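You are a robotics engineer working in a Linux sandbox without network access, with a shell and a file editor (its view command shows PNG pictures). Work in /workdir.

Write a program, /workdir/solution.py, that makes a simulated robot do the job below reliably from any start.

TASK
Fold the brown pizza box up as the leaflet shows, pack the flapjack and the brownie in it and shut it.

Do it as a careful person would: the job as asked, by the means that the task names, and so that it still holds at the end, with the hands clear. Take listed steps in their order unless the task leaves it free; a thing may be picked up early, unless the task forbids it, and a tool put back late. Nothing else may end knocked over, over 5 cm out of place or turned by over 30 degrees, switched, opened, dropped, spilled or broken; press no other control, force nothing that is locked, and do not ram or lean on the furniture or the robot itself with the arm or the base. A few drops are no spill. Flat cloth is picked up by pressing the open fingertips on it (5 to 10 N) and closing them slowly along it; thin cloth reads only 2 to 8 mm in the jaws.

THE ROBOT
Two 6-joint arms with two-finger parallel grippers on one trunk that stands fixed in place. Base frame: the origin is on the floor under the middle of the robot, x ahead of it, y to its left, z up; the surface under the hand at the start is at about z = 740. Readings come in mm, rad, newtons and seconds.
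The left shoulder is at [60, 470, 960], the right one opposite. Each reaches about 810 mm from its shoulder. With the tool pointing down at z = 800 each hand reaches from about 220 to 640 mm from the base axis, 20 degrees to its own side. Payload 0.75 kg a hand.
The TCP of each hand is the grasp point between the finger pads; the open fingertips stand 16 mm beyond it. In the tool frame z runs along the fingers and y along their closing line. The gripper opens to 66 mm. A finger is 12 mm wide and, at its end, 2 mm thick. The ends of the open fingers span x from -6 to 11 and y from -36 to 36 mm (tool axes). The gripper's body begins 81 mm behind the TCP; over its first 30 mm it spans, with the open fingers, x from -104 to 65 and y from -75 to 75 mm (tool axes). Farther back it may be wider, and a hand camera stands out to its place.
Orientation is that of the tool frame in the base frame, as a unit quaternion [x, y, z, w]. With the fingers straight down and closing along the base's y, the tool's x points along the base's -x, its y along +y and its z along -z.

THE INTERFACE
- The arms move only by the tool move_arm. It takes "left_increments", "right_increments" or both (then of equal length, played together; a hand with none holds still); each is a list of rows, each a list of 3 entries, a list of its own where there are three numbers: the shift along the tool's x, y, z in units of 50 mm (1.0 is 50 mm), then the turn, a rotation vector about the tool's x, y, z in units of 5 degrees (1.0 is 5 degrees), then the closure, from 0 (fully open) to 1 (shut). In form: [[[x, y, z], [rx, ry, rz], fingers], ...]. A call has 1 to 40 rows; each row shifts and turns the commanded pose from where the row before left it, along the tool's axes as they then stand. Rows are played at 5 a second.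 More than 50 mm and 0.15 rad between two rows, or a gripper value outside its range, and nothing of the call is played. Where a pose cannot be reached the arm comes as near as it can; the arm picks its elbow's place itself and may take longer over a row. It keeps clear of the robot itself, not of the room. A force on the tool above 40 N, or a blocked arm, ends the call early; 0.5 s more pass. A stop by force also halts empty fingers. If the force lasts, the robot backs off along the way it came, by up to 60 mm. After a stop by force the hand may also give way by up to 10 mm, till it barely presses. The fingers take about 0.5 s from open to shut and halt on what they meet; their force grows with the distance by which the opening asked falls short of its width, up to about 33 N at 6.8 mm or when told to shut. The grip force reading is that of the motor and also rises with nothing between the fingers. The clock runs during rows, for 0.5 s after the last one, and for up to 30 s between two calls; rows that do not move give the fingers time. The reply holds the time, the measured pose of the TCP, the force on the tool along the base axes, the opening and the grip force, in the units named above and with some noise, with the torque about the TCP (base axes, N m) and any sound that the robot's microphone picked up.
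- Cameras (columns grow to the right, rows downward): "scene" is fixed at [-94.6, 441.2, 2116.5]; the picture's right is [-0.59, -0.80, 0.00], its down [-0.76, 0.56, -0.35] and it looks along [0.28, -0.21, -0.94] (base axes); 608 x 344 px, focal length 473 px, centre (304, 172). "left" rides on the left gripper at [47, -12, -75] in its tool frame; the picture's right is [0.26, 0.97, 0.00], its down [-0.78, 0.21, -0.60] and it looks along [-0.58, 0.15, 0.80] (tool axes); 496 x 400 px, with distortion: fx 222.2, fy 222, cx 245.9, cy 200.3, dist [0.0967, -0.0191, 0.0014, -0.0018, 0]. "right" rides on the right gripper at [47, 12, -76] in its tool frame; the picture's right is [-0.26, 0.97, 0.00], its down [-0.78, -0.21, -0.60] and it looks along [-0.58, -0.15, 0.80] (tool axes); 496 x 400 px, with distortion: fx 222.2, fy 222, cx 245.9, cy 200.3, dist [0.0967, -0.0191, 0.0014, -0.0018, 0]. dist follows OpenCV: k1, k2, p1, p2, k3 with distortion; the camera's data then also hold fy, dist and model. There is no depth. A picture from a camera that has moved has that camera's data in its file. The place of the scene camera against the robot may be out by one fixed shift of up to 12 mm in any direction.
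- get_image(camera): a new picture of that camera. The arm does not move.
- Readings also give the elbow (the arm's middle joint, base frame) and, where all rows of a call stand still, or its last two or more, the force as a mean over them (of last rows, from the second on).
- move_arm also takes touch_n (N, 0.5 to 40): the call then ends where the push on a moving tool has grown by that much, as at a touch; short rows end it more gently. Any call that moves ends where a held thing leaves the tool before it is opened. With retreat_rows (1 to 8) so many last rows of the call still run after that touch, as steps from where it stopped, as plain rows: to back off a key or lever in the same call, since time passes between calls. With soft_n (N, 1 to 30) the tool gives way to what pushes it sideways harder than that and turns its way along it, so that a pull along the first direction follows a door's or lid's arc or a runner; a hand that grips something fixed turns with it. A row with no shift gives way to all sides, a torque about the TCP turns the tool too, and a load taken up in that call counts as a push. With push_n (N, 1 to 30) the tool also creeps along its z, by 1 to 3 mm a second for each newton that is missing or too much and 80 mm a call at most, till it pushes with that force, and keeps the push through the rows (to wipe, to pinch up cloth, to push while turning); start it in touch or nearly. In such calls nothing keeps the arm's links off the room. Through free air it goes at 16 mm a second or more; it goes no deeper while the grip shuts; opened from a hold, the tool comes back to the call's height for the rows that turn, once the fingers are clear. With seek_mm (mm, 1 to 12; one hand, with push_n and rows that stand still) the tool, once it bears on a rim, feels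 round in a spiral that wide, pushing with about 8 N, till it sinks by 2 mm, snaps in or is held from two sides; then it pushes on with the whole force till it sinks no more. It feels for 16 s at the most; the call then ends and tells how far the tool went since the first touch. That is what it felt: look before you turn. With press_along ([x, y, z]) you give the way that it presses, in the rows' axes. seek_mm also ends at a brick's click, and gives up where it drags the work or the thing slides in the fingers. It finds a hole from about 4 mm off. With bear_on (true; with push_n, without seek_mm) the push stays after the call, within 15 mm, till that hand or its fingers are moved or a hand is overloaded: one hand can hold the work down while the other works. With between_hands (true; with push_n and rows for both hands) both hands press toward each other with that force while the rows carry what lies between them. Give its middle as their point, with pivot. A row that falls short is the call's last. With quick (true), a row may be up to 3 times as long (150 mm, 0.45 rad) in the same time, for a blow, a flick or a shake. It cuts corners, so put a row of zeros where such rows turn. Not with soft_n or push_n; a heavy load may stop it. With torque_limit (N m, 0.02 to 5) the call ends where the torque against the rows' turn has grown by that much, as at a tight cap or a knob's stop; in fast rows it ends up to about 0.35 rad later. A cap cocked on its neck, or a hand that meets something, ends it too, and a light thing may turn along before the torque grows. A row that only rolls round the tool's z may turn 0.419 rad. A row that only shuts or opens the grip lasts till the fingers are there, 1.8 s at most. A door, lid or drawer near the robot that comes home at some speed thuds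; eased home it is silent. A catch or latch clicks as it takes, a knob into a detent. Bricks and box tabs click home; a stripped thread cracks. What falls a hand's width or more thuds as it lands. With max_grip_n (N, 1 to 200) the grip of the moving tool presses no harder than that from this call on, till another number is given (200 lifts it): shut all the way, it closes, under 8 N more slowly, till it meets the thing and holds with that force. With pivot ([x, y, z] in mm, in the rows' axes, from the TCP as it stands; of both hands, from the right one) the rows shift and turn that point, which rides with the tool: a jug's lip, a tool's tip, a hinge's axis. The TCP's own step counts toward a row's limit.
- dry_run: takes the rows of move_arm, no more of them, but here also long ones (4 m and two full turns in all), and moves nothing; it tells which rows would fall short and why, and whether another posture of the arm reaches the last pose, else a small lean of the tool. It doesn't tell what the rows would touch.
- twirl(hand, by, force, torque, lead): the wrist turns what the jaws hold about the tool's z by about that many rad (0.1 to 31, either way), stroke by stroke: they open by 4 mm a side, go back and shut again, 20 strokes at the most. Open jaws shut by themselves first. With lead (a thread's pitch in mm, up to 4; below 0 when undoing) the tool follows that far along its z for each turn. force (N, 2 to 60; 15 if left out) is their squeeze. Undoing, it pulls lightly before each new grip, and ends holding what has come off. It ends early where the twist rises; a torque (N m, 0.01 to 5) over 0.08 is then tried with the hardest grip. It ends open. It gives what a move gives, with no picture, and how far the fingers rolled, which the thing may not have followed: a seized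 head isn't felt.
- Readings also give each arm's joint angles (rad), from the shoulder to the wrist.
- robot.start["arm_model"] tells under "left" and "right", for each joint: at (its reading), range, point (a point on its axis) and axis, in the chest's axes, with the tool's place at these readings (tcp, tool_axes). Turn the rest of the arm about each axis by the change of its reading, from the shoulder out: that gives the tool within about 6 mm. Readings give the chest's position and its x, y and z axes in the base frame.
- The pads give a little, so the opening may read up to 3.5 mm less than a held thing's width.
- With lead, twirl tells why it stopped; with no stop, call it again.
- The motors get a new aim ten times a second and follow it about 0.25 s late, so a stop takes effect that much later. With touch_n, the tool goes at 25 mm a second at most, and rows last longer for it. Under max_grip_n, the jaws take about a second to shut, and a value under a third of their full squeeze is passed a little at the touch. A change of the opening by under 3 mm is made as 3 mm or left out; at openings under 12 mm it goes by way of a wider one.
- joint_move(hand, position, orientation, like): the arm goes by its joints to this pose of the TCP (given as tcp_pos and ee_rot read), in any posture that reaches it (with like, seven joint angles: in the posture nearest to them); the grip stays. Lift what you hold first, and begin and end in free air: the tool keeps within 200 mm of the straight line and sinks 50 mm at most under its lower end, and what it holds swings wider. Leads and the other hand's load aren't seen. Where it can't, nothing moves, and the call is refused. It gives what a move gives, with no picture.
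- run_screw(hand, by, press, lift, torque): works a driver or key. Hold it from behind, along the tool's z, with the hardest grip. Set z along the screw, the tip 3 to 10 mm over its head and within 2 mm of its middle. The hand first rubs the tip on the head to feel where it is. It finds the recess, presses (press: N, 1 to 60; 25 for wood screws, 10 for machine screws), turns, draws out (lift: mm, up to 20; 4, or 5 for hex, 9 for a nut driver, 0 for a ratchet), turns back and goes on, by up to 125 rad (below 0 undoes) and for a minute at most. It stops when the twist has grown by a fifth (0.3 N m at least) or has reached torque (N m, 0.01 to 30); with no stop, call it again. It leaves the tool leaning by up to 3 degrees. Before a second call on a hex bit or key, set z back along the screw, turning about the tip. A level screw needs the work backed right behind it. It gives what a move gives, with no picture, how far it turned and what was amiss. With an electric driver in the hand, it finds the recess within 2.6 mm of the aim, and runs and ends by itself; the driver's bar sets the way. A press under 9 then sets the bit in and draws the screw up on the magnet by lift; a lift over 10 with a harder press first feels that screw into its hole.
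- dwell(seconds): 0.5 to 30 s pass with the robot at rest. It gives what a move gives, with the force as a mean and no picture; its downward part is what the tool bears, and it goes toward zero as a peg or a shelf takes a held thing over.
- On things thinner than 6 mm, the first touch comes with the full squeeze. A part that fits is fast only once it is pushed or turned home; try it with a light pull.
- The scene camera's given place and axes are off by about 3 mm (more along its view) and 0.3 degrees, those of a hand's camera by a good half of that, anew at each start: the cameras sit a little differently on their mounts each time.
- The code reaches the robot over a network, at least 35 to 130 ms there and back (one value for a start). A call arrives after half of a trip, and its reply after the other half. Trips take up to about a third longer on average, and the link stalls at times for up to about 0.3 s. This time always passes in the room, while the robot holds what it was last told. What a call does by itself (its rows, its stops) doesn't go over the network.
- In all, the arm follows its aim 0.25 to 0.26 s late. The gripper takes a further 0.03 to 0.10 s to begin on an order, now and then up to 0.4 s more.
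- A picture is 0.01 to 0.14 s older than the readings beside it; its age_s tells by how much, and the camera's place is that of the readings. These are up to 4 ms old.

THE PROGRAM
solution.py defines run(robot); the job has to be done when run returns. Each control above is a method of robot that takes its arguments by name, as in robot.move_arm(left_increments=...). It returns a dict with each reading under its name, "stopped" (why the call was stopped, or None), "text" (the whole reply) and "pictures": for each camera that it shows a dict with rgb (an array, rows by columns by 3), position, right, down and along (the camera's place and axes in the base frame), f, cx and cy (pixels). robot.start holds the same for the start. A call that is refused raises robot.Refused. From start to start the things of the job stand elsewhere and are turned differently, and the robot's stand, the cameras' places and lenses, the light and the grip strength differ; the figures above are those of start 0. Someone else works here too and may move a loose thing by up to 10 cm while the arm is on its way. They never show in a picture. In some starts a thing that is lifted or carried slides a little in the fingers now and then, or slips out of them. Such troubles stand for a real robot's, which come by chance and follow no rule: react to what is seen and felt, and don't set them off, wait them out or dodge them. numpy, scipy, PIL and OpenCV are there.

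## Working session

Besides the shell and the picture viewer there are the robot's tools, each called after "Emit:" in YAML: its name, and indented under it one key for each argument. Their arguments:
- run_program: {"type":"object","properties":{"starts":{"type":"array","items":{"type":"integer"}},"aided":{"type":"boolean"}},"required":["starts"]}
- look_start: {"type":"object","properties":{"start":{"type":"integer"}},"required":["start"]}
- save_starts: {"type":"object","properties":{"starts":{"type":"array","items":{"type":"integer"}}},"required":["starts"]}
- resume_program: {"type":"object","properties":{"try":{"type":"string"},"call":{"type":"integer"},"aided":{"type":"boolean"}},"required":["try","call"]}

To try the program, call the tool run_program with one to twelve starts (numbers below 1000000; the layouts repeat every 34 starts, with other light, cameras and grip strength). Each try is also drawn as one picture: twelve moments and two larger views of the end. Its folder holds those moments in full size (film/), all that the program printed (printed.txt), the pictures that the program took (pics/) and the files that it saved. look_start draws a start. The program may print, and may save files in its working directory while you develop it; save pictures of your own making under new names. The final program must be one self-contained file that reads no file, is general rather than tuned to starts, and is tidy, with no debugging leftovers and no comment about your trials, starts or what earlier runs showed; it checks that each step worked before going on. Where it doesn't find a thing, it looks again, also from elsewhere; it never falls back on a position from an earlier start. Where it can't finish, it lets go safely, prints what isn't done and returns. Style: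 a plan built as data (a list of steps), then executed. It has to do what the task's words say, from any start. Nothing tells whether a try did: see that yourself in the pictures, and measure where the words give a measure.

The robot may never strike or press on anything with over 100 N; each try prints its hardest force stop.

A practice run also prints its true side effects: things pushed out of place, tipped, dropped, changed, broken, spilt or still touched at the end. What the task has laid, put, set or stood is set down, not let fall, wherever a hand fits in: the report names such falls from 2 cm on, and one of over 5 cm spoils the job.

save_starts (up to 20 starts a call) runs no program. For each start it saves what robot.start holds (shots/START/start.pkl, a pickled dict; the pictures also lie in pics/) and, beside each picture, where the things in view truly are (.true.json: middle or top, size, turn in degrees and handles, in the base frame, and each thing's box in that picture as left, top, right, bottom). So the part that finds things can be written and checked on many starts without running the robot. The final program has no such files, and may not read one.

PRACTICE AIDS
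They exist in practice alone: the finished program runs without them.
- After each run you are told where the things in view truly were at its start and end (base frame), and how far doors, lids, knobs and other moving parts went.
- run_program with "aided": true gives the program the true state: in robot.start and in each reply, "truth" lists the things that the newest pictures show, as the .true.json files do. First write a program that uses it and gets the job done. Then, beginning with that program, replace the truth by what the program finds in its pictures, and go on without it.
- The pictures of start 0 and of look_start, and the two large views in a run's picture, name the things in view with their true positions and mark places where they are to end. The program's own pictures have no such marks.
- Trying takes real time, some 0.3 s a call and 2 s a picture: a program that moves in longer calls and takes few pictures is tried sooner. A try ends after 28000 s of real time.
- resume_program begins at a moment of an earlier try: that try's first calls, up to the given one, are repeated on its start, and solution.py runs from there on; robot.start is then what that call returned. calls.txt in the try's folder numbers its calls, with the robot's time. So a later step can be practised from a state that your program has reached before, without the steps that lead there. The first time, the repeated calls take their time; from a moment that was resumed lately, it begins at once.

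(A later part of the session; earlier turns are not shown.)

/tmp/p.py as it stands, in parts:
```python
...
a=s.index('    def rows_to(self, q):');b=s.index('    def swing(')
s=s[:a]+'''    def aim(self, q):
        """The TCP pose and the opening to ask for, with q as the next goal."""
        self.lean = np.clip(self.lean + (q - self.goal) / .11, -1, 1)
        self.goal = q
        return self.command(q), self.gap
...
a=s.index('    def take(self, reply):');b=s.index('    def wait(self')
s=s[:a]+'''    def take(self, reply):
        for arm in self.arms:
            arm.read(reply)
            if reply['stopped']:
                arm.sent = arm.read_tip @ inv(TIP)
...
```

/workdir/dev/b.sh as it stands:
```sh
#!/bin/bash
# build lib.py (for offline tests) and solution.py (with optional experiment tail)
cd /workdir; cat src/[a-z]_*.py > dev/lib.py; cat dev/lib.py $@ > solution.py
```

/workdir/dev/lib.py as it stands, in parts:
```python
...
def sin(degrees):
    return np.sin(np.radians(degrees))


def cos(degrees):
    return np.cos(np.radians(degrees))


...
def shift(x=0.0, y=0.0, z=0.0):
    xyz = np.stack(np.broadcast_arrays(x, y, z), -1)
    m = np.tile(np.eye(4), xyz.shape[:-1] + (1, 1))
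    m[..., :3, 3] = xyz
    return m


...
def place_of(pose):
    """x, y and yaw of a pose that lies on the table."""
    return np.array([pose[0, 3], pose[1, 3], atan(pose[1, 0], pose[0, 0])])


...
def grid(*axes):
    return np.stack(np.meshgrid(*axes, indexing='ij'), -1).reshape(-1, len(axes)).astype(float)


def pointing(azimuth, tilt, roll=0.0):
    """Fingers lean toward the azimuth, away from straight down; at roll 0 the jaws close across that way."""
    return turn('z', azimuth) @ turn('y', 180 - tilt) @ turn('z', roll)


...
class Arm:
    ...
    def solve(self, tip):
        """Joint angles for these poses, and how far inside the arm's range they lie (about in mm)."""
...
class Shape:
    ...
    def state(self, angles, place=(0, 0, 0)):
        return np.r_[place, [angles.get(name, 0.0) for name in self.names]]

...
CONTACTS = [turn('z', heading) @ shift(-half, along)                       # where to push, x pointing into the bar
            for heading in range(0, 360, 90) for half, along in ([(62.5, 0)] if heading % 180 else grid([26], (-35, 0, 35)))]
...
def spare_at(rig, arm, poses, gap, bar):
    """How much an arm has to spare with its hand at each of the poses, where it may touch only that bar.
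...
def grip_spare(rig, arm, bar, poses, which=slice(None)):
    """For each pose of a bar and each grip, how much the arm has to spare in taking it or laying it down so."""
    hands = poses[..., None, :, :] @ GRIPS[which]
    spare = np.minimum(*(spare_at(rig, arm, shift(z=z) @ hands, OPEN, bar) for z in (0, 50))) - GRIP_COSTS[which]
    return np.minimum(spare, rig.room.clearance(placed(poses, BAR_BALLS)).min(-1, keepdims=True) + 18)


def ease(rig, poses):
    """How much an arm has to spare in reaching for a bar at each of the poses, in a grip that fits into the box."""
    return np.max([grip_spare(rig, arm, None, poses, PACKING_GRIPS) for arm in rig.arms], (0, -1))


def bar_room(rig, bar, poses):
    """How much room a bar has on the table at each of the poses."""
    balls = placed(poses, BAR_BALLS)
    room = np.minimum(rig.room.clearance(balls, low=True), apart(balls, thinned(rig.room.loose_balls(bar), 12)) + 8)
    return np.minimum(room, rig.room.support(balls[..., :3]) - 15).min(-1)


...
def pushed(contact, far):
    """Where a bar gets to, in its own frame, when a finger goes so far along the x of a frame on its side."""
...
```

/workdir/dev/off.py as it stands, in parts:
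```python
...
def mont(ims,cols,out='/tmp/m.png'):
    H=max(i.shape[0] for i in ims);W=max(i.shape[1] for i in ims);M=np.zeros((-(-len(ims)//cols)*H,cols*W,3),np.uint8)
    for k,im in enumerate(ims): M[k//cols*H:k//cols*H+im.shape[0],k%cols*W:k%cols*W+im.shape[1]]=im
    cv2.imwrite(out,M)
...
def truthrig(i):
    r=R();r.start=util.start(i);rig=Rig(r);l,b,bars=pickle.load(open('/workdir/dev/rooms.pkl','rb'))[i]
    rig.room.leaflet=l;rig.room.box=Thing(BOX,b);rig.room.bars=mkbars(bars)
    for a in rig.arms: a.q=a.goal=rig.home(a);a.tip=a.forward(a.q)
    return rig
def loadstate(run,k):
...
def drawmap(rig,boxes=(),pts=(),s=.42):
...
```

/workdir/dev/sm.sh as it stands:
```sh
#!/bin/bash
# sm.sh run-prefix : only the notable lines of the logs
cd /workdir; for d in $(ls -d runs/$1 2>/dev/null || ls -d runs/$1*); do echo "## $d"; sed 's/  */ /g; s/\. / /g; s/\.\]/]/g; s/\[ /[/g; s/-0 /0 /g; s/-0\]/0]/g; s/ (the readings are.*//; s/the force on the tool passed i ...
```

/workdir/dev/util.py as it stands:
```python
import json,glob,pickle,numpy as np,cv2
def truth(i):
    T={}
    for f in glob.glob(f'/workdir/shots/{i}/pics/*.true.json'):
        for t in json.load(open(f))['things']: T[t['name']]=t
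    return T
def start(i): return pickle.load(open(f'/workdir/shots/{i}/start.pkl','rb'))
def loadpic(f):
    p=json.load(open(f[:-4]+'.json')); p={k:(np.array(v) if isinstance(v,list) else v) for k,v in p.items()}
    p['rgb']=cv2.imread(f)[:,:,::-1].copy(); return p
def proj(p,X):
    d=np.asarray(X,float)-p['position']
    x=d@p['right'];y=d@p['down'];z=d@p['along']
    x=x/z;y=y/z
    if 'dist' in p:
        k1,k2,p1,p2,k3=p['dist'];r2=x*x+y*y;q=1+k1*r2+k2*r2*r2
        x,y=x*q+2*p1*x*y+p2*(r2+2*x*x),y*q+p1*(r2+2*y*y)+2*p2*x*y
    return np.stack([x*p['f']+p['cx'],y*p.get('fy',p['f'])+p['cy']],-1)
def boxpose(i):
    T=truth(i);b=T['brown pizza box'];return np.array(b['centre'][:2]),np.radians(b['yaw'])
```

Emit:
run_program:
  starts: [35,38,43,34,36,39]
  aided: true

```text
start 35: the program ran to its end; ended at 1275 s after 450 calls; force stops 0; side effects: none; picture: runs/069_start35/film.png
truly, at the start (base frame, mm): brown pizza box middle [353.0, 118.0, 741.0], turned 39.0 degrees; flapjack middle [399.0, -146.0, 748.0], turned -160.0 degrees; brown pizza box inside top [352.0, 119.0, 743.0], turned 39.0 degrees; brownie middle [634.0, 119.0, 748.0], turned 34.0 degrees; brown pizza box left front ear middle [338.0, -46.0, 741.0], turned to -0.0 degrees (shut 90.0, open 0.0); brown pizza box wall top middle [449.0, 0.0, 741.0], turned to -0.0 degrees (shut 90.0, open 0.0); brown pizza box front wall middle [429.0, 25.0, 741.0], turned to -0.0 degrees (shut 90.0, open 0.0); brown pizza box right back ear middle [368.0, 282.0, 741.0], turned to 0.0 degrees (shut 90.0, open 0.0); brown pizza box inner wall middle [469.0, -24.0, 741.0], turned to -0.0 degrees (shut 90.0, open 0.0); brown pizza box left side middle [264.0, 45.0, 741.0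], turned to 0.0 degrees (shut 90.0, open 0.0); brown pizza box back wall middle [277.0, 211.0, 741.0], turned to -0.0 degrees (shut 90.0, open 0.0); brown pizza box right side middle [443.0, 191.0, 741.0], turned to -0.0 degrees (shut 90.0, open 0.0); leaflet middle [513.0, 434.0, 873.0], turned -45.0 degrees; brown pizza box right lid wing middle [283.0, 369.0, 741.0], turned to 0.0 degrees (shut 90.0, open 0.0); brown pizza box lid middle [205.0, 301.0, 741.0], turned to 0.0 degrees (shut 90.0, open 0.0); brown pizza box left back ear middle [190.0, 137.0, 741.0], turned to 0.0 degrees (shut 90.0, open 0.0)
truly, at the end (base frame, mm): leaflet middle [513.0, 434.0, 873.0], turned -45.0 degrees
truly, parts that move: brown pizza box left front ear turns from 90 (shut) to 0 (open) degrees: -0 at the start, -58.8 to 151.2 on the way, 89.6 at the end; brown pizza box wall top turns from 90 (shut) to 0 (open) degrees: -0 at the start, -0.2 to 98.1 on the way, 79.7 at the end; brown pizza box front wall turns from 90 (shut) to 0 (open) degrees: -0 at the start, -3 to 90.5 on the way, 89.6 at the end; brown pizza box right back ear turns from 90 (shut) to 0 (open) degrees: 0 at the start, -74.9 to 150 on the way, 89.5 at the end; brown pizza box inner wall turns from 90 (shut) to 0 (open) degrees: -0 at the start, -0 to 100.7 on the way, 99.4 at the end; brown pizza box left side turns from 90 (shut) to 0 (open) degrees: 0 at the start, 0 to 154.9 on the way, 91.1 at the end; brown pizza box back wall turns from 90 (shut) to 0 (open) degrees: -0 at the start, -0.9 to 90.4 on the way, 87.9 at the end; brown pizza box right side turns from 90 (shut) to 0 (open) degrees: -0 at the start, -0 to 160 on the way, 90.4 at the end

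start 38: the program ran to its end; ended at 1292 s after 456 calls; force stops 0; side effects: none; picture: runs/069_start38/film.png
truly, at the start (base frame, mm): brown pizza box middle [280.0, 250.0, 741.0], turned 51.0 degrees; flapjack middle [490.0, -105.0, 748.0], turned -140.0 degrees; brown pizza box inside top [279.0, 251.0, 743.0], turned 51.0 degrees; brownie middle [586.0, 55.0, 748.0], turned 27.0 degrees; leaflet middle [476.0, 475.0, 873.0], turned -44.0 degrees; brown pizza box right side middle [353.0, 339.0, 741.0], turned to -0.0 degrees (shut 90.0, open 0.0); brown pizza box right back ear middle [262.0, 413.0, 741.0], turned to 0.0 degrees (shut 90.0, open 0.0); brown pizza box right front ear middle [444.0, 264.0, 741.0], turned to -0.0 degrees (shut 90.0, open 0.0); brown pizza box back wall middle [187.0, 326.0, 741.0], turned to -0.0 degrees (shut 90.0, open 0.0); brown pizza box right lid wing middle [161.0, 482.0, 741.0], turned to 0.0 degrees (shut 90.0, open 0.0); brown pizza box front wall middle [373.0, 173.0, 741.0], turned to -0.0 degrees (shut 90.0, open 0.0); brown pizza box wall top middle [398.0, 153.0, 741.0], turned to -0.0 degrees (shut 90.0, open 0.0); brown pizza box lid middle [98.0, 399.0, 741.0], turned to 0.0 degrees (shut 90.0, open 0.0); brown pizza box inner wall middle [422.0, 133.0, 741.0], turned to -0.0 degrees (shut 90.0, open 0.0); brown pizza box left side middle [207.0, 161.0, 741.0], turned to 0.0 degrees (shut 90.0, open 0.0); brown pizza box left front ear middle [298.0, 86.0, 741.0], turned to -0.0 degrees (shut 90.0, open 0.0)
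truly, at the end (base frame, mm): brown pizza box middle [319.0, 31.0, 741.0], turned 3.0 degrees; flapjack middle [319.0, 66.0, 751.0], turned 93.0 degrees; brown pizza box inside top [319.0, 33.0, 743.0], turned 3.0 degrees; brownie middle [620.0, 59.0, 748.0], turned 177.0 degrees; brown pizza box lid flap middle [305.0, 324.0, 876.0], turned to 63.2 degrees (shut 90.0, open 0.0); leaflet middle [476.0, 475.0, 873.0], turned -44.0 degrees; brown pizza box right lid wing middle [388.0, 245.0, 832.0], turned to 96.4 degrees (shut 90.0, open 0.0); brown pizza box lid middle [308.0, 249.0, 811.0], turned to -0.8 degrees (shut 90.0, open 0.0); brown pizza box left lid wing middle [229.0, 237.0, 832.0], turned to 95.0 degrees (shut 90.0, open 0.0)
truly, parts that move: brown pizza box right side turns from 90 (shut) to 0 (open) degrees: -0 at the start, -0 to 159 on the way, 90 at the end; brown pizza box right back ear turns from 90 (shut) to 0 (open) degrees: 0 at the start, -71.8 to 150.3 on the way, 88.8 at the end; brown pizza box right front ear turns from 90 (shut) to 0 (open) degrees: -0 at the start, -71.9 to 150.9 on the way, 89.6 at the end; brown pizza box back wall turns from 90 (shut) to 0 (open) degrees: -0 at the start, -1.1 to 75.8 on the way, 29.3 at the end; brown pizza box right lid wing turns from 90 (shut) to 0 (open) degrees: 0 at the start, 0 to 163.4 on the way, 96.4 at the end; brown pizza box front wall turns from 90 (shut) to 0 (open) degrees: -0 at the start, -1.2 to 90.5 on the way, 89.6 at the end; brown pizza box wall top turns from 90 (shut) to 0 (open) degrees: -0 at the start, -0.2 to 98 on the way, 79.7 at the end; brown pizza box lid turns from 90 (shut) to 0 (open) degrees: 0 at the start, -0.8 to 3.2 on the way, -0.8 at the end
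fold up the right wall: stopped in row 26 (left hand): the held thing left the tool; the commanded pose is now the measured one
pack the brownie: no place on the table to pack the brownie
pack the brownie: no place on the table to pack the brownie
pack the brownie: no place on the table to pack the brownie
pack the brownie: no place on the table to pack the brownie

start 43: the program ran to its end; ended at 1270 s after 466 calls; force stops 0; side effects: none; picture: runs/069_start43/film.png
truly, at the start (base frame, mm): brown pizza box middle [258.0, 273.0, 741.0], turned 63.0 degrees; flapjack middle [265.0, -37.0, 748.0], turned -150.0 degrees; brown pizza box inside top [256.0, 273.0, 743.0], turned 63.0 degrees; brownie middle [439.0, -45.0, 748.0], turned -52.0 degrees; leaflet middle [406.0, 530.0, 873.0], turned -42.0 degrees; brown pizza box right side middle [309.0, 376.0, 741.0], turned to -0.0 degrees (shut 90.0, open 0.0); brown pizza box right front ear middle [414.0, 323.0, 741.0], turned to -0.0 degrees (shut 90.0, open 0.0); brown pizza box right back ear middle [204.0, 428.0, 741.0], turned to 0.0 degrees (shut 90.0, open 0.0); brown pizza box front wall middle [365.0, 219.0, 741.0], turned to -0.0 degrees (shut 90.0, open 0.0); brown pizza box wall top middle [394.0, 204.0, 741.0], turned to -0.0 degrees (shut 90.0, open 0.0); brown pizza box back wall middle [150.0, 327.0, 741.0], turned to -0.0 degrees (shut 90.0, open 0.0); brown pizza box inner wall middle [422.0, 190.0, 741.0], turned to -0.0 degrees (shut 90.0, open 0.0); brown pizza box left side middle [206.0, 170.0, 741.0], turned to 0.0 degrees (shut 90.0, open 0.0); brown pizza box left front ear middle [311.0, 117.0, 741.0], turned to -0.0 degrees (shut 90.0, open 0.0)
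truly, at the end (base frame, mm): leaflet middle [406.0, 530.0, 873.0], turned -42.0 degrees
truly, parts that move: brown pizza box right side turns from 90 (shut) to 0 (open) degrees: -0 at the start, -0 to 153.4 on the way, 90.3 at the end; brown pizza box right front ear turns from 90 (shut) to 0 (open) degrees: -0 at the start, -53.4 to 152.5 on the way, 89.6 at the end; brown pizza box right back ear turns from 90 (shut) to 0 (open) degrees: 0 at the start, -53.3 to 151.3 on the way, 89.5 at the end; brown pizza box front wall turns from 90 (shut) to 0 (open) degrees: -0 at the start, -0.2 to 90.5 on the way, 89.7 at the end; brown pizza box wall top turns from 90 (shut) to 0 (open) degrees: -0 at the start, -0.2 to 98.4 on the way, 76 at the end; brown pizza box back wall turns from 90 (shut) to 0 (open) degrees: -0 at the start, -0.9 to 90.4 on the way, 87.8 at the end; brown pizza box inner wall turns from 90 (shut) to 0 (open) degrees: -0 at the start, -0 to 103.2 on the way, 103.1 at the end; brown pizza box left side turns from 90 (shut) to 0 (open) degrees: 0 at the start, 0 to 160 on the way, 91.1 at the end

start 34: the program ran to its end; ended at 1283 s after 469 calls; force stops 0; side effects: none; picture: runs/069_start34/film.png
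truly, at the start (base frame, mm): brown pizza box middle [312.0, 179.0, 741.0], turned 24.0 degrees; flapjack middle [475.0, -83.0, 748.0], turned 42.0 degrees; brown pizza box inside top [311.0, 180.0, 743.0], turned 24.0 degrees; brownie middle [370.0, -205.0, 748.0], turned -156.0 degrees; brown pizza box right side middle [417.0, 226.0, 741.0], turned to -0.0 degrees (shut 90.0, open 0.0); brown pizza box right back ear middle [368.0, 333.0, 741.0], turned to 0.0 degrees (shut 90.0, open 0.0); brown pizza box back wall middle [262.0, 289.0, 741.0], turned to -0.0 degrees (shut 90.0, open 0.0); brown pizza box inner wall middle [387.0, 11.0, 741.0], turned to -0.0 degrees (shut 90.0, open 0.0); brown pizza box wall top middle [374.0, 40.0, 741.0], turned to -0.0 degrees (shut 90.0, open 0.0); brown pizza box left front ear middle [255.0, 24.0, 741.0], turned to -0.0 degrees (shut 90.0, open 0.0); brown pizza box right front ear middle [465.0, 118.0, 741.0], turned to -0.0 degrees (shut 90.0, open 0.0); brown pizza box front wall middle [361.0, 69.0, 741.0], turned to -0.0 degrees (shut 90.0, open 0.0); brown pizza box left side middle [206.0, 132.0, 741.0], turned to 0.0 degrees (shut 90.0, open 0.0); brown pizza box left back ear middle [159.0, 239.0, 741.0], turned to 0.0 degrees (shut 90.0, open 0.0); brown pizza box right lid wing middle [309.0, 439.0, 741.0], turned to 0.0 degrees (shut 90.0, open 0.0); brown pizza box lid middle [215.0, 394.0, 741.0], turned to 0.0 degrees (shut 90.0, open 0.0)
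truly, at the end (base frame, mm): brown pizza box middle [377.0, -38.0, 741.0], turned -9.0 degrees; brown pizza box inside top [377.0, -36.0, 743.0], turned -9.0 degrees; brownie middle [377.0, -67.0, 751.0], turned -100.0 degrees
truly, parts that move: brown pizza box right side turns from 90 (shut) to 0 (open) degrees: -0 at the start, -0 to 159.1 on the way, 91.3 at the end; brown pizza box right back ear turns from 90 (shut) to 0 (open) degrees: 0 at the start, -72.1 to 150.8 on the way, 89.5 at the end; brown pizza box back wall turns from 90 (shut) to 0 (open) degrees: -0 at the start, -1.2 to 90.4 on the way, 87.9 at the end; brown pizza box inner wall turns from 90 (shut) to 0 (open) degrees: -0 at the start, -0 to 100.7 on the way, 97.9 at the end; brown pizza box wall top turns from 90 (shut) to 0 (open) degrees: -0 at the start, -0.2 to 98.2 on the way, 81.3 at the end; brown pizza box left front ear turns from 90 (shut) to 0 (open) degrees: -0 at the start, -69.2 to 151.6 on the way, 89.6 at the end; brown pizza box right front ear turns from 90 (shut) to 0 (open) degrees: -0 at the start, -72.2 to 150.3 on the way, 89.6 at the end; brown pizza box front wall turns from 90 (shut) to 0 (open) degrees: -0 at the start, -0 to 90.5 on the way, 89.6 at the end
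fold up the flap: the finger rode over the edge

start 36: the program ran to its end; ended at 1215 s after 433 calls; force stops 0; side effects: none; picture: runs/069_start36/film.png
truly, at the start (base frame, mm): brown pizza box middle [390.0, 108.0, 741.0], turned -23.0 degrees; flapjack middle [318.0, -188.0, 748.0], turned -95.0 degrees; brown pizza box inside top [391.0, 110.0, 743.0], turned -23.0 degrees; brownie middle [556.0, -246.0, 748.0], turned -80.0 degrees; brown pizza box left front ear middle [239.0, 44.0, 741.0], turned to -0.0 degrees (shut 90.0, open 0.0); brown pizza box front wall middle [344.0, -3.0, 741.0], turned to -0.0 degrees (shut 90.0, open 0.0); brown pizza box left side middle [284.0, 153.0, 741.0], turned to 0.0 degrees (shut 90.0, open 0.0); brown pizza box wall top middle [331.0, -32.0, 741.0], turned to -0.0 degrees (shut 90.0, open 0.0); brown pizza box inner wall middle [319.0, -61.0, 741.0], turned to -0.0 degrees (shut 90.0, open 0.0); brown pizza box right front ear middle [451.0, -45.0, 741.0], turned to -0.0 degrees (shut 90.0, open 0.0); brown pizza box left back ear middle [330.0, 261.0, 741.0], turned to 0.0 degrees (shut 90.0, open 0.0); brown pizza box right side middle [496.0, 64.0, 741.0], turned to -0.0 degrees (shut 90.0, open 0.0); brown pizza box back wall middle [437.0, 219.0, 741.0], turned to -0.0 degrees (shut 90.0, open 0.0); brown pizza box right back ear middle [542.0, 172.0, 741.0], turned to 0.0 degrees (shut 90.0, open 0.0)
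truly, at the end (base frame, mm): brown pizza box middle [375.0, -29.0, 741.0], turned -7.0 degrees; brown pizza box inside top [376.0, -28.0, 743.0], turned -7.0 degrees
truly, parts that move: brown pizza box left front ear turns from 90 (shut) to 0 (open) degrees: -0 at the start, -59.9 to 150.5 on the way, 89.6 at the end; brown pizza box front wall turns from 90 (shut) to 0 (open) degrees: -0 at the start, -0.9 to 90.5 on the way, 89.6 at the end; brown pizza box left side turns from 90 (shut) to 0 (open) degrees: 0 at the start, 0 to 155.3 on the way, 89.6 at the end; brown pizza box wall top turns from 90 (shut) to 0 (open) degrees: -0 at the start, -0.1 to 98.2 on the way, 81.1 at the end; brown pizza box inner wall turns from 90 (shut) to 0 (open) degrees: -0 at the start, -0 to 100 on the way, 98.1 at the end; brown pizza box right front ear turns from 90 (shut) to 0 (open) degrees: -0 at the start, -74.4 to 150.8 on the way, 89.6 at the end; brown pizza box left back ear turns from 90 (shut) to 0 (open) degrees: 0 at the start, -59.9 to 147.6 on the way, 89.5 at the end; brown pizza box right side turns from 90 (shut) to 0 (open) degrees: -0 at the start, -0 to 159.8 on the way, 90.5 at the end

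start 39: the program ran to its end; ended at 1105 s after 384 calls; force stops 0; side effects: none; picture: runs/069_start39/film.png
truly, at the start (base frame, mm): brown pizza box middle [428.0, 212.0, 741.0], turned 2.0 degrees; flapjack middle [287.0, -102.0, 748.0], turned 3.0 degrees; brown pizza box inside top [428.0, 214.0, 743.0], turned 2.0 degrees; brownie middle [480.0, -168.0, 748.0], turned 93.0 degrees; brown pizza box left side middle [313.0, 208.0, 741.0], turned to 0.0 degrees (shut 90.0, open 0.0); brown pizza box inner wall middle [434.0, 29.0, 741.0], turned to -0.0 degrees (shut 90.0, open 0.0); brown pizza box wall top middle [433.0, 60.0, 741.0], turned to -0.0 degrees (shut 90.0, open 0.0); brown pizza box left back ear middle [310.0, 326.0, 741.0], turned to 0.0 degrees (shut 90.0, open 0.0); brown pizza box left front ear middle [317.0, 91.0, 741.0], turned to -0.0 degrees (shut 90.0, open 0.0); brown pizza box back wall middle [424.0, 332.0, 741.0], turned to -0.0 degrees (shut 90.0, open 0.0); brown pizza box front wall middle [432.0, 92.0, 741.0], turned to -0.0 degrees (shut 90.0, open 0.0); brown pizza box right side middle [543.0, 216.0, 741.0], turned to -0.0 degrees (shut 90.0, open 0.0); brown pizza box right back ear middle [539.0, 333.0, 741.0], turned to 0.0 degrees (shut 90.0, open 0.0); brown pizza box left lid wing middle [316.0, 447.0, 741.0], turned to 0.0 degrees (shut 90.0, open 0.0); brown pizza box lid middle [421.0, 447.0, 741.0], turned to 0.0 degrees (shut 90.0, open 0.0); brown pizza box right front ear middle [547.0, 98.0, 741.0], turned to -0.0 degrees (shut 90.0, open 0.0)
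truly, at the end (base frame, mm): brown pizza box middle [408.0, -28.0, 741.0], turned -14.0 degrees; flapjack middle [712.0, -305.0, 748.0], turned 2.0 degrees; brown pizza box inside top [408.0, -27.0, 743.0], turned -14.0 degrees; brownie middle [620.0, -164.0, 748.0], turned 90.0 degrees; brown pizza box lid flap middle [480.0, 256.0, 873.0], turned to 65.4 degrees (shut 90.0, open 0.0); brown pizza box left lid wing middle [381.0, 196.0, 830.0], turned to 92.0 degrees (shut 90.0, open 0.0); brown pizza box lid middle [462.0, 183.0, 809.0], turned to -0.7 degrees (shut 90.0, open 0.0)
truly, parts that move: brown pizza box left side turns from 90 (shut) to 0 (open) degrees: 0 at the start, 0 to 155.3 on the way, 90 at the end; brown pizza box inner wall turns from 90 (shut) to 0 (open) degrees: -0 at the start, -0 to 100.1 on the way, 98.8 at the end; brown pizza box wall top turns from 90 (shut) to 0 (open) degrees: -0 at the start, -0 to 98 on the way, 80.3 at the end; brown pizza box left back ear turns from 90 (shut) to 0 (open) degrees: 0 at the start, -59.9 to 151 on the way, 88.7 at the end; brown pizza box left front ear turns from 90 (shut) to 0 (open) degrees: -0 at the start, -60 to 151.2 on the way, 89.6 at the end; brown pizza box back wall turns from 90 (shut) to 0 (open) degrees: -0 at the start, -0.9 to 73.3 on the way, 28.3 at the end; brown pizza box front wall turns from 90 (shut) to 0 (open) degrees: -0 at the start, -2.2 to 90.5 on the way, 89.6 at the end; brown pizza box right side turns from 90 (shut) to 0 (open) degrees: -0 at the start, -0 to 160 on the way, 90.1 at the end
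pack the flapjack: a thing is not where it was
pack the flapjack: no place on the table to pack the flapjack
pack the flapjack: no place on the table to pack the flapjack
pack the flapjack: no place on the table to pack the flapjack
```

```bash
cd /workdir; dev/sm.sh 069_start; for s in 38 39; do echo "#### $s"; sed -n '/== 11/,$p' runs/069_start$s/log.txt | grep -v "^\[[0-9]* [0-9]*s\]     " | sed 's/  */ /g' | cut -c1-170 | head -40; done
```

```text
## runs/069_start34
[261 724s] == 7 roll the inner wall over and lock it
[274 756s] STOPPED stopped in row 5 (right hand): the held thing left the tool; the commanded pose is now the measured one
[337 937s] == 10 fold up the flap
[348 958s] TROUBLE in perform: the finger rode over the edge 
[442 1205s] == 14 shut the lid
[468 1282s] ALL DONE
[468 1282s] inspect err [0 12 1] LS:93/90 rb:93/90 FW:85/90 WT:76/81 BW:93/88 LID:84/94 FL:64/86 | 
slides 6 parks 2
## runs/069_start35
[237 691s] == 7 roll the inner wall over and lock it
[260 754s] STOPPED stopped in row 3 (right hand): the held thing left the tool; the commanded pose is now the measured one
[397 1133s] == 13 pack the brownie
[401 1150s] nudge to [623 101 71] bx=612 by=92 byaw=53
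[424 1200s] == 14 shut the lid
[449 1274s] ALL DONE
[449 1274s] inspect err [2 9 0] RS:94/90 FW:93/90 WT:64/80 BW:93/88 LID:85/94 FL:61/86 | 
slides 8 parks 1
## runs/069_start36
[407 1139s] == 14 shut the lid
[432 1215s] ALL DONE
[432 1215s] inspect err [2 4 0] LS:93/90 rb:92/90 lb:92/90 WT:64/81 BW:95/88 LID:81/94 FL:65/86 | 
slides 5 parks 2
## runs/069_start38
[33 99s] == 0 fold up the right wall
[73 220s] STOPPED stopped in row 26 (left hand): the held thing left the tool; the commanded pose is now the measured one
[73 220s] TROUBLE in lay_bar: stopped in row 26 (left hand): the held thing left the tool; the commanded pose is now the measured one bx=620 bz=748 by
[282 804s] == 7 roll the inner wall over and lock it
[303 860s] STOPPED stopped in row 4 (right hand): the held thing left the tool; the commanded pose is now the measured one
[443 1259s] == 13 pack the brownie
[443 1259s] TROUBLE in prepare: no place on the table to pack the brownie 
[446 1269s] TROUBLE in prepare: no place on the table to pack the brownie 
[449 1276s] TROUBLE in prepare: no place on the table to pack the brownie 
[452 1284s] TROUBLE in prepare: no place on the table to pack the brownie 
 raise Trouble(f'could not {step.title}')
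<run_path>.Trouble: could not pack the brownie
[455 1291s] inspect err [2 2 0] lb:92/89 FW:94/90 WT:61/80 BW:33/29 | 
slides 9 parks 2
## runs/069_start39
[365 1046s] == 12 pack the flapjack
[367 1055s] TROUBLE in confirm: a thing is not where it was fx=645 fy=-287
[374 1074s] TROUBLE in prepare: no place on the table to pack the flapjack 
[377 1087s] TROUBLE in prepare: no place on the table to pack the flapjack 
[380 1096s] TROUBLE in prepare: no place on the table to pack the flapjack 
 raise Trouble(f'could not {step.title}')
<run_path>.Trouble: could not pack the flapjack
[383 1105s] inspect err [-5 2 0] WT:64/80 | 
slides 6 parks 2
## runs/069_start43
[279 756s] == 7 roll the inner wall over and lock it
[287 781s] STOPPED stopped in row 4 (right hand): the held thing left the tool; the commanded pose is now the measured one
[440 1194s] == 14 shut the lid
[465 1269s] ALL DONE
[465 1269s] inspect err [-9 5 1] WT:66/76 IW:100/103 BW:93/88 LID:82/92 FL:66/88 | 
slides 5 parks 4
#### 38
[389 1104s] == 11 raise the lid
[389 1104s] slide [ 479. -124. 11.] -> [340. 60. 11.]
[391 1109s] r confirm err [ 2. -3. 0.] lb:90/87 WT:66/80 
[392 1113s] r take lag[-3. -1. -5.] F[-1. -0. -2.] w2 x=472 y=-122
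[395 1120s] r leave lag[-1. 0. -1.] F[-0. -1. -2.] w30 x=336 y=63
[395 1120s] slid to [340. 60. 11.] 
[399 1131s] inspect err [ 2. -3. 0.] lb:91/87 WT:65/80 | 
[399 1131s] slide [338. 60. 12.] -> [320. 30. 3.]
[401 1137s] l confirm err [ 1. -3. 0.] lb:91/87 WT:65/80 
[402 1140s] l take lag[ 5. 5. -3.] F[ 2. -2. -1.] w2 x=339 y=65
[405 1144s] l leave lag[ 5. 2. -0.] F[-1. -0. -2.] w30 x=319 y=31 yaw=3
[405 1144s] slid to [320. 30. 3.] 
[409 1156s] inspect err [ 2. -3. 0.] lb:91/87 WT:65/80 | 
[409 1156s] cast left spare 16 at [321. 28. 3.]
[411 1162s] r confirm err [ 3. -3. -0.] lb:91/87 WT:65/80 
[412 1166s] r hold lag[ 1. -3. 1.] F[-1. -4. 21.] w0 
[412 1166s] held F[-1. -4. 21.] load[ 0. 0. -12.] 
[414 1171s] l confirm err [ 0. -5. -1.] lb:91/87 WT:65/80 
[415 1174s] l take lag[ 2. -2. -1.] F[-2. 1. 1.] w2 
[416 1180s] l swing lag[ 1. -0. -2.] F[-4. 5. -3.] w2 BW=75 LID=3
[418 1192s] l back lag[ 0. -0. -0.] F[ 0. -0. -2.] w30 BW=29 LID=-1
[419 1194s] r let go lag[ 1. -2. -0.] F[ 1. -1. -2.] w0 
[424 1206s] inspect err [ 2. -4. 0.] FW:95/90 WT:65/80 LID:3/-1 | 
[424 1206s] == 12 pack the flapjack
[424 1206s] cast left spare 24 at [321. 27. 3.]
[426 1217s] l confirm [263. 740. 31.] 
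[428 1219s] l confirm [263. 740. 30.] 
[431 1225s] took w50.7 f2.7 fz=782
[436 1242s] laid fx=319 fy=66 fz=751 fyaw=93
[440 1252s] inspect err [1. 1. 0.] FW:94/90 WT:64/80 | 
[443 1259s] == 13 pack the brownie
[443 1259s] cannot-park [622. 56. -3.] False 
[443 1259s] TROUBLE in prepare: no place on the table to pack the brownie 
[446 1269s] inspect err [2. 2. 0.] lb:91/89 FW:94/90 WT:64/80 | 
[446 1269s] cannot-park [622. 56. -3.] False 
[446 1269s] TROUBLE in prepare: no place on the table to pack the brownie 
[449 1276s] inspect err [2. 1. 0.] lb:92/89 FW:94/90 WT:63/80 BW:32/29 | 
[449 1276s] cannot-park [622. 56. -3.] False 
[449 1276s] TROUBLE in prepare: no place on the table to pack the brownie 
[452 1284s] inspect err [2. 2. 0.] lb:92/89 FW:94/90 WT:62/80 BW:33/29 | 
#### 39
[340 972s] == 11 raise the lid
[340 972s] slide [ 417. -147. -7.] -> [400. -30. -14.]
[342 977s] r confirm err [-4. 1. 0.] lb:89/85 WT:66/80 
[343 980s] r take lag[ 4. -4. -3.] F[ 1. 2. -1.] w2 x=426
[346 986s] r leave lag[ 5. -1. 0.] F[-0. -1. -2.] w30 x=408 y=-29 yaw=-14
[346 986s] slid to [400. -30. -14.] 
[350 997s] inspect err [-6. 2. 0.] lb:89/85 WT:66/80 | 
[350 997s] cast left spare 18 at [402. -26. -14.]
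[352 1002s] r confirm err [-6. 3. -0.] lb:89/85 WT:66/80 
[353 1006s] r hold lag[-1. -4. 0.] F[-2. -3. 19.] w0 
[353 1006s] held F[-2. -2. 19.] load[ 0. 0. -12.] 
[355 1010s] l confirm err [-5. 1. 0.] lb:89/85 WT:66/80 
[356 1014s] l take lag[-0. -2. 0.] F[-3. 3. 3.] w2 
[357 1018s] l swing lag[-1. -2. -1.] F[-3. 4. -4.] w2 lb=89 BW=72 LID=5
[359 1029s] l back lag[ 2. -2. 1.] F[ 1. 1. -0.] w30 LID=-1
[360 1031s] r let go lag[ 1. -3. 0.] F[-1. 0. -3.] w0 
[365 1046s] inspect err [-6. 1. 0.] WT:66/80 | BW=28
[365 1046s] == 12 pack the flapjack
[365 1046s] cast right spare 16 at [402. -27. -14.]
[367 1055s] TROUBLE in confirm: a thing is not where it was fx=645 fy=-287
[371 1066s] inspect err [-5. 2. 0.] WT:66/80 | fx=712 fy=-305
[374 1074s] cannot-park [ 711. -307. 5.] False 
[374 1074s] TROUBLE in prepare: no place on the table to pack the flapjack 
[375 1083s] sync right [10. -2. 1. 0. -0. -1.]
[377 1087s] inspect err [-5. 2. 0.] WT:65/80 | 
[377 1087s] cannot-park [ 711. -307. 5.] False 
[377 1087s] TROUBLE in prepare: no place on the table to pack the flapjack 
[380 1096s] inspect err [-5. 2. 0.] WT:65/80 | 
[380 1096s] cannot-park [ 711. -307. 5.] False 
[380 1096s] TROUBLE in prepare: no place on the table to pack the flapjack 
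[383 1105s] inspect err [-5. 2. 0.] WT:64/80 | 
FAILED Traceback (most recent call last):
 File "solution.py", line 2485, in run
 carry_out(rig, stations, plan); plan.pop(0)
 ~~~~~~~~~^^^^^^^^^^^^^^^^^^^^^
 File "solution.py", line 2357, in carry_out
 raise Trouble(f'could not {step.title}')
<run_path>.Trouble: could not pack the flapjack

[384 1105s] end 
```

```bash
cd /workdir; dev/b.sh; grep -n -E "park|took|laid|TROUBLE|seek_bar|nudge" runs/069_start38/log.txt | sed 's/  */ /g' | cut -c1-200 | head -12; cat > /tmp/t.py <<'E'
from off import *
ims=[]
for run,k,pos in (('069_start38',13,(622,56,-3)),('069_start39',12,(711,-307,5))):
    rig,plan=loadstate(run,k);bar=rig.room.bars[0];bar.state[:3]=pos;print(bar.name,len(rig.room.bars),ease(rig,bar.pose),[grip_spare(rig,a,bar,bar.pose).max() for a in rig.arms])
    now=ease(rig,bar.pose)
    azimuth, tilt, roll = grid(range(0, 360, 30), (0, 15, 30, 45), range(0, 360, 90)).T
    overhang = 12 * np.tan(np.radians(tilt + 15)) * np.maximum(-cos(azimuth), 0)
    hands = shift(-7 - overhang, 0, 4 + 5 * sin(tilt)) @ pointing(azimuth, tilt, roll)
    for contact, far in itertools.product(CONTACTS, (30, 50, 70)):
        moved = np.array([pushed(contact, part * far) for part in (0, .5, 1)])
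        room, gain = bar_room(rig, bar, bar.pose @ moved), ease(rig, bar.pose @ moved[-1])
        if gain>now+8:
            line = contact @ shift(np.array([-9, -9, far, far - 8]), 0, np.array([45, 0, 0, 45]))
            print(place_of(contact),far,room,round(gain),[ (spare_at(rig, arm, (bar.pose @ line)[:, None] @ hands, 0, bar).min(0).max().round(),arm.solve((bar.pose @ line)[:, None] @ hands)[1].min(0).max().round()) for arm in rig.arms])
    ims.append(drawmap(rig))
mont(ims,2)
E
./py /tmp/t.py
```

```text
5:[41 141s] took w50.3 f4.2 fz=783
6:[46 148s] laid fx=408 fy=-38 fz=748 fyaw=-151
8:[48 152s] park at [411. -40. 29.] True 
12:[55 166s] took w50.3 f3.4 fx=406 fy=-41 fz=783
13:[61 183s] laid fx=256 fy=742 fz=748
15:[63 190s] park at [260. 741. 30.] False 
18:[71 205s] took w46.2 f3.2 bx=583 by=58 bz=776 btilt=2
20:[73 220s] TROUBLE in lay_bar: stopped in row 26 (left hand): the held thing left the tool; the commanded pose is now the measured one bx=620 bz=748 byaw=177 btilt=0
22:[83 243s] seek_bar [622. 56. -3.] 
258:[431 1225s] took w50.7 f2.7 fz=782
259:[436 1242s] laid fx=319 fy=66 fz=751 fyaw=93
262:[443 1259s] cannot-park [622. 56. -3.] False 
brownie 1 -54.13930556419488 [np.float64(-33.68874706658888), np.float64(-58.085353453023046)]
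[-26. -35.   0.] 30 [103.4 103.1 104.1] -37 [(np.float64(-1.0), np.float64(-1.0)), (np.float64(-8.0), np.float64(-8.0))]
[-26. -35.   0.] 50 [103.4 103.5 109.6] -29 [(np.float64(-9.0), np.float64(-9.0)), (np.float64(-28.0), np.float64(-28.0))]
[-26. -35.   0.] 70 [103.4 104.9 120.2] -29 [(np.float64(-27.0), np.float64(-27.0)), (np.float64(-27.0), np.float64(-27.0))]
[ -0.  -62.5  90. ] 30 [103.4  93.6  83.9] -42 [(np.float64(-13.0), np.float64(-13.0)), (np.float64(-8.0), np.float64(-8.0))]
[ -0.  -62.5  90. ] 50 [103.4  87.1  70.9] -34 [(np.float64(-18.0), np.float64(-18.0)), (np.float64(-28.0), np.float64(-28.0))]
[ -0.  -62.5  90. ] 70 [103.4  80.6  57.9] -27 [(np.float64(-23.0), np.float64(-23.0)), (np.float64(-27.0), np.float64(-27.0))]
[ 26.  35. 180.] 30 [103.4  95.   94.5] -25 [(np.float64(-11.0), np.float64(-11.0)), (np.float64(-83.0), np.float64(-83.0))]
[ 26.  35. 180.] 50 [103.4  90.6  92.2] 1 [(np.float64(-11.0), np.float64(-11.0)), (np.float64(-83.0), np.float64(-83.0))]
[ 26.  35. 180.] 70 [103.4  94.7  90.3] 5 [(np.float64(-13.0), np.float64(-13.0)), (np.float64(-83.0), np.float64(-83.0))]
[ 26.  -0. 180.] 30 [103.4  92.   80.6] -27 [(np.float64(-16.0), np.float64(-16.0)), (np.float64(-60.0), np.float64(-60.0))]
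[ 26.  -0. 180.] 50 [103.4  84.4  78.5] -16 [(np.float64(-24.0), np.float64(-24.0)), (np.float64(-60.0), np.float64(-60.0))]
[ 26.  -0. 180.] 70 [103.4  79.7  79.9] 3 [(np.float64(-28.0), np.float64(-28.0)), (np.float64(-60.0), np.float64(-60.0))]
flapjack 2 -65.49999275510383 [np.float64(-277.19137684451977), np.float64(-65.21076936556062)]
[-26. -35.   0.] 70 [-4.5  2.5 15. ] -50 [(np.float64(-310.0), np.float64(-310.0)), (np.float64(-2.0), np.float64(-2.0))]
[-26.  35.   0.] 30 [ -4.5  -7.7 -13. ] -51 [(np.float64(-231.0), np.float64(-231.0)), (np.float64(12.0), np.float64(12.0))]
[-26.  35.   0.] 50 [ -4.5 -11.6 -14.2] -36 [(np.float64(-243.0), np.float64(-243.0)), (np.float64(5.0), np.float64(5.0))]
[-26.  35.   0.] 70 [ -4.5 -14.   -7.4] -26 [(np.float64(-255.0), np.float64(-255.0)), (np.float64(-20.0), np.float64(-20.0))]
[ 26.  35. 180.] 30 [ -4.5 -11.9 -16.3] -45 [(np.float64(-265.0), np.float64(-265.0)), (np.float64(-8.0), np.float64(-8.0))]
[ 26.  35. 180.] 50 [ -4.5 -15.2 -15.8] -21 [(np.float64(-265.0), np.float64(-265.0)), (np.float64(-13.0), np.float64(-13.0))]
[ 26.  35. 180.] 70 [ -4.5 -16.9  -7.5] 10 [(np.float64(-265.0), np.float64(-265.0)), (np.float64(-16.0), np.float64(-16.0))]
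[ 26.  -0. 180.] 30 [-4.5 -5.8 -7.1] -36 [(np.float64(-292.0), np.float64(-292.0)), (np.float64(-5.0), np.float64(-5.0))]
[ 26.  -0. 180.] 50 [-4.5 -6.7 -8.9] -19 [(np.float64(-292.0), np.float64(-292.0)), (np.float64(-9.0), np.float64(-9.0))]
[ 26.  -0. 180.] 70 [ -4.5  -7.6 -10.6] 1 [(np.float64(-292.0), np.float64(-292.0)), (np.float64(-11.0), np.float64(-11.0))]
[ 26. -35. 180.] 30 [-4.5 -1.1 -1.3] -22 [(np.float64(-320.0), np.float64(-320.0)), (np.float64(-5.0), np.float64(-5.0))]
[ 26. -35. 180.] 50 [-4.5 -1.4  0.2] 6 [(np.float64(-320.0), np.float64(-320.0)), (np.float64(-5.0), np.float64(-5.0))]
[ 26. -35. 180.] 70 [-4.5 -1.1  3.5] 19 [(np.float64(-320.0), np.float64(-320.0)), (np.float64(-8.0), np.float64(-8.0))]
```

View /tmp/m.png

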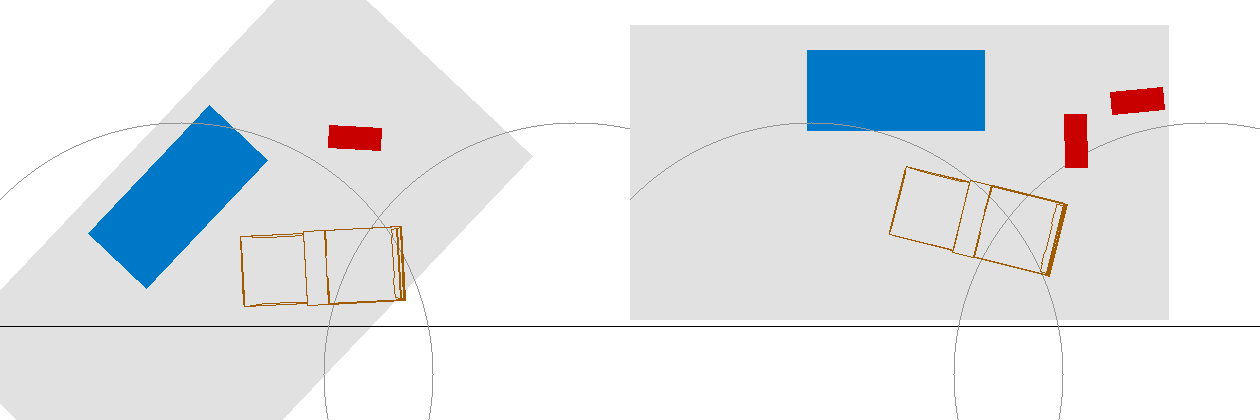

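```bash
cd /workdir; sed -n 14,24p runs/069_start38/log.txt | sed 's/  */ /g' | cut -c1-260; sed -n 64,76p runs/069_start38/calls.txt | cut -c1-220; grep -n -E "park|took|laid|seek_bar|nudge" runs/069_start39/log.txt | sed 's/  */ /g' | cut -c1-200 | head; ./py -c "
from off import *
rig=truthrig(0);a=rig.arms[0];print(a.upper,a.fore,a.bend,a.hand[:3,3]);print(util.start(0)['arm_model']['left']['range'])" 2>&1 | tail -3
```

```text
[62 183s] l confirm [260. 741. 30.] 
[63 190s] park at [260. 741. 30.] False 
[66 197s] l confirm [588. 52. 27.] 
[68 199s] l confirm [588. 52. 27.] 
[71 205s] took w46.2 f3.2 bx=583 by=58 bz=776 btilt=2
[73 220s] STOPPED stopped in row 26 (left hand): the held thing left the tool; the commanded pose is now the measured one
[73 220s] TROUBLE in lay_bar: stopped in row 26 (left hand): the held thing left the tool; the commanded pose is now the measured one bx=620 bz=748 byaw=177 btilt=0
[79 234s] inspect err [ 2. -3. 0.] | 
[83 243s] seek_bar [622. 56. -3.] 
[83 243s] slide [282. 247. 51.] -> [380. 60. 35.]
[86 249s] l confirm err [ 5. -5. 1.] 
64 197.1 s move_arm
65 197.2 s get_image
66 197.3 s get_image
67 198.6 s move_arm
68 198.7 s get_image
69 200.2 s move_arm
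70 203.8 s move_arm
71 205.4 s move_arm
72 214.1 s move_arm
73 220.0 s move_arm
74 221.3 s move_arm
75 223.5 s move_arm
76 229.4 s move_arm
5:[39 123s] took w50.3 f3.8 fz=782
6:[44 132s] laid fx=623 fy=-281 fz=748 fyaw=1
8:[46 136s] park at [ 620. -278. 0.] False 
12:[53 151s] took w47.6 f2.7 bx=482 by=-171 bz=782
14:[58 160s] laid bx=620 by=-164 bz=748 byaw=90
16:[61 164s] park at [ 616. -161. -89.] False 
234:[374 1074s] cannot-park [ 711. -307. 5.] False 
238:[377 1087s] cannot-park [ 711. -307. 5.] False 
241:[380 1096s] cannot-park [ 711. -307. 5.] False 
305.81585962797936 300.06214356362915 11.220880522389997 [  5.    0.  215.7]
[[-3.05433, 3.05433], [-1.81514, 1.22173], [0.0, 0.0], [0.03491, 3.10669], [-3.05433, 3.05433], [-1.8326, 2.19911], [-3.05433, 3.05433]]
```

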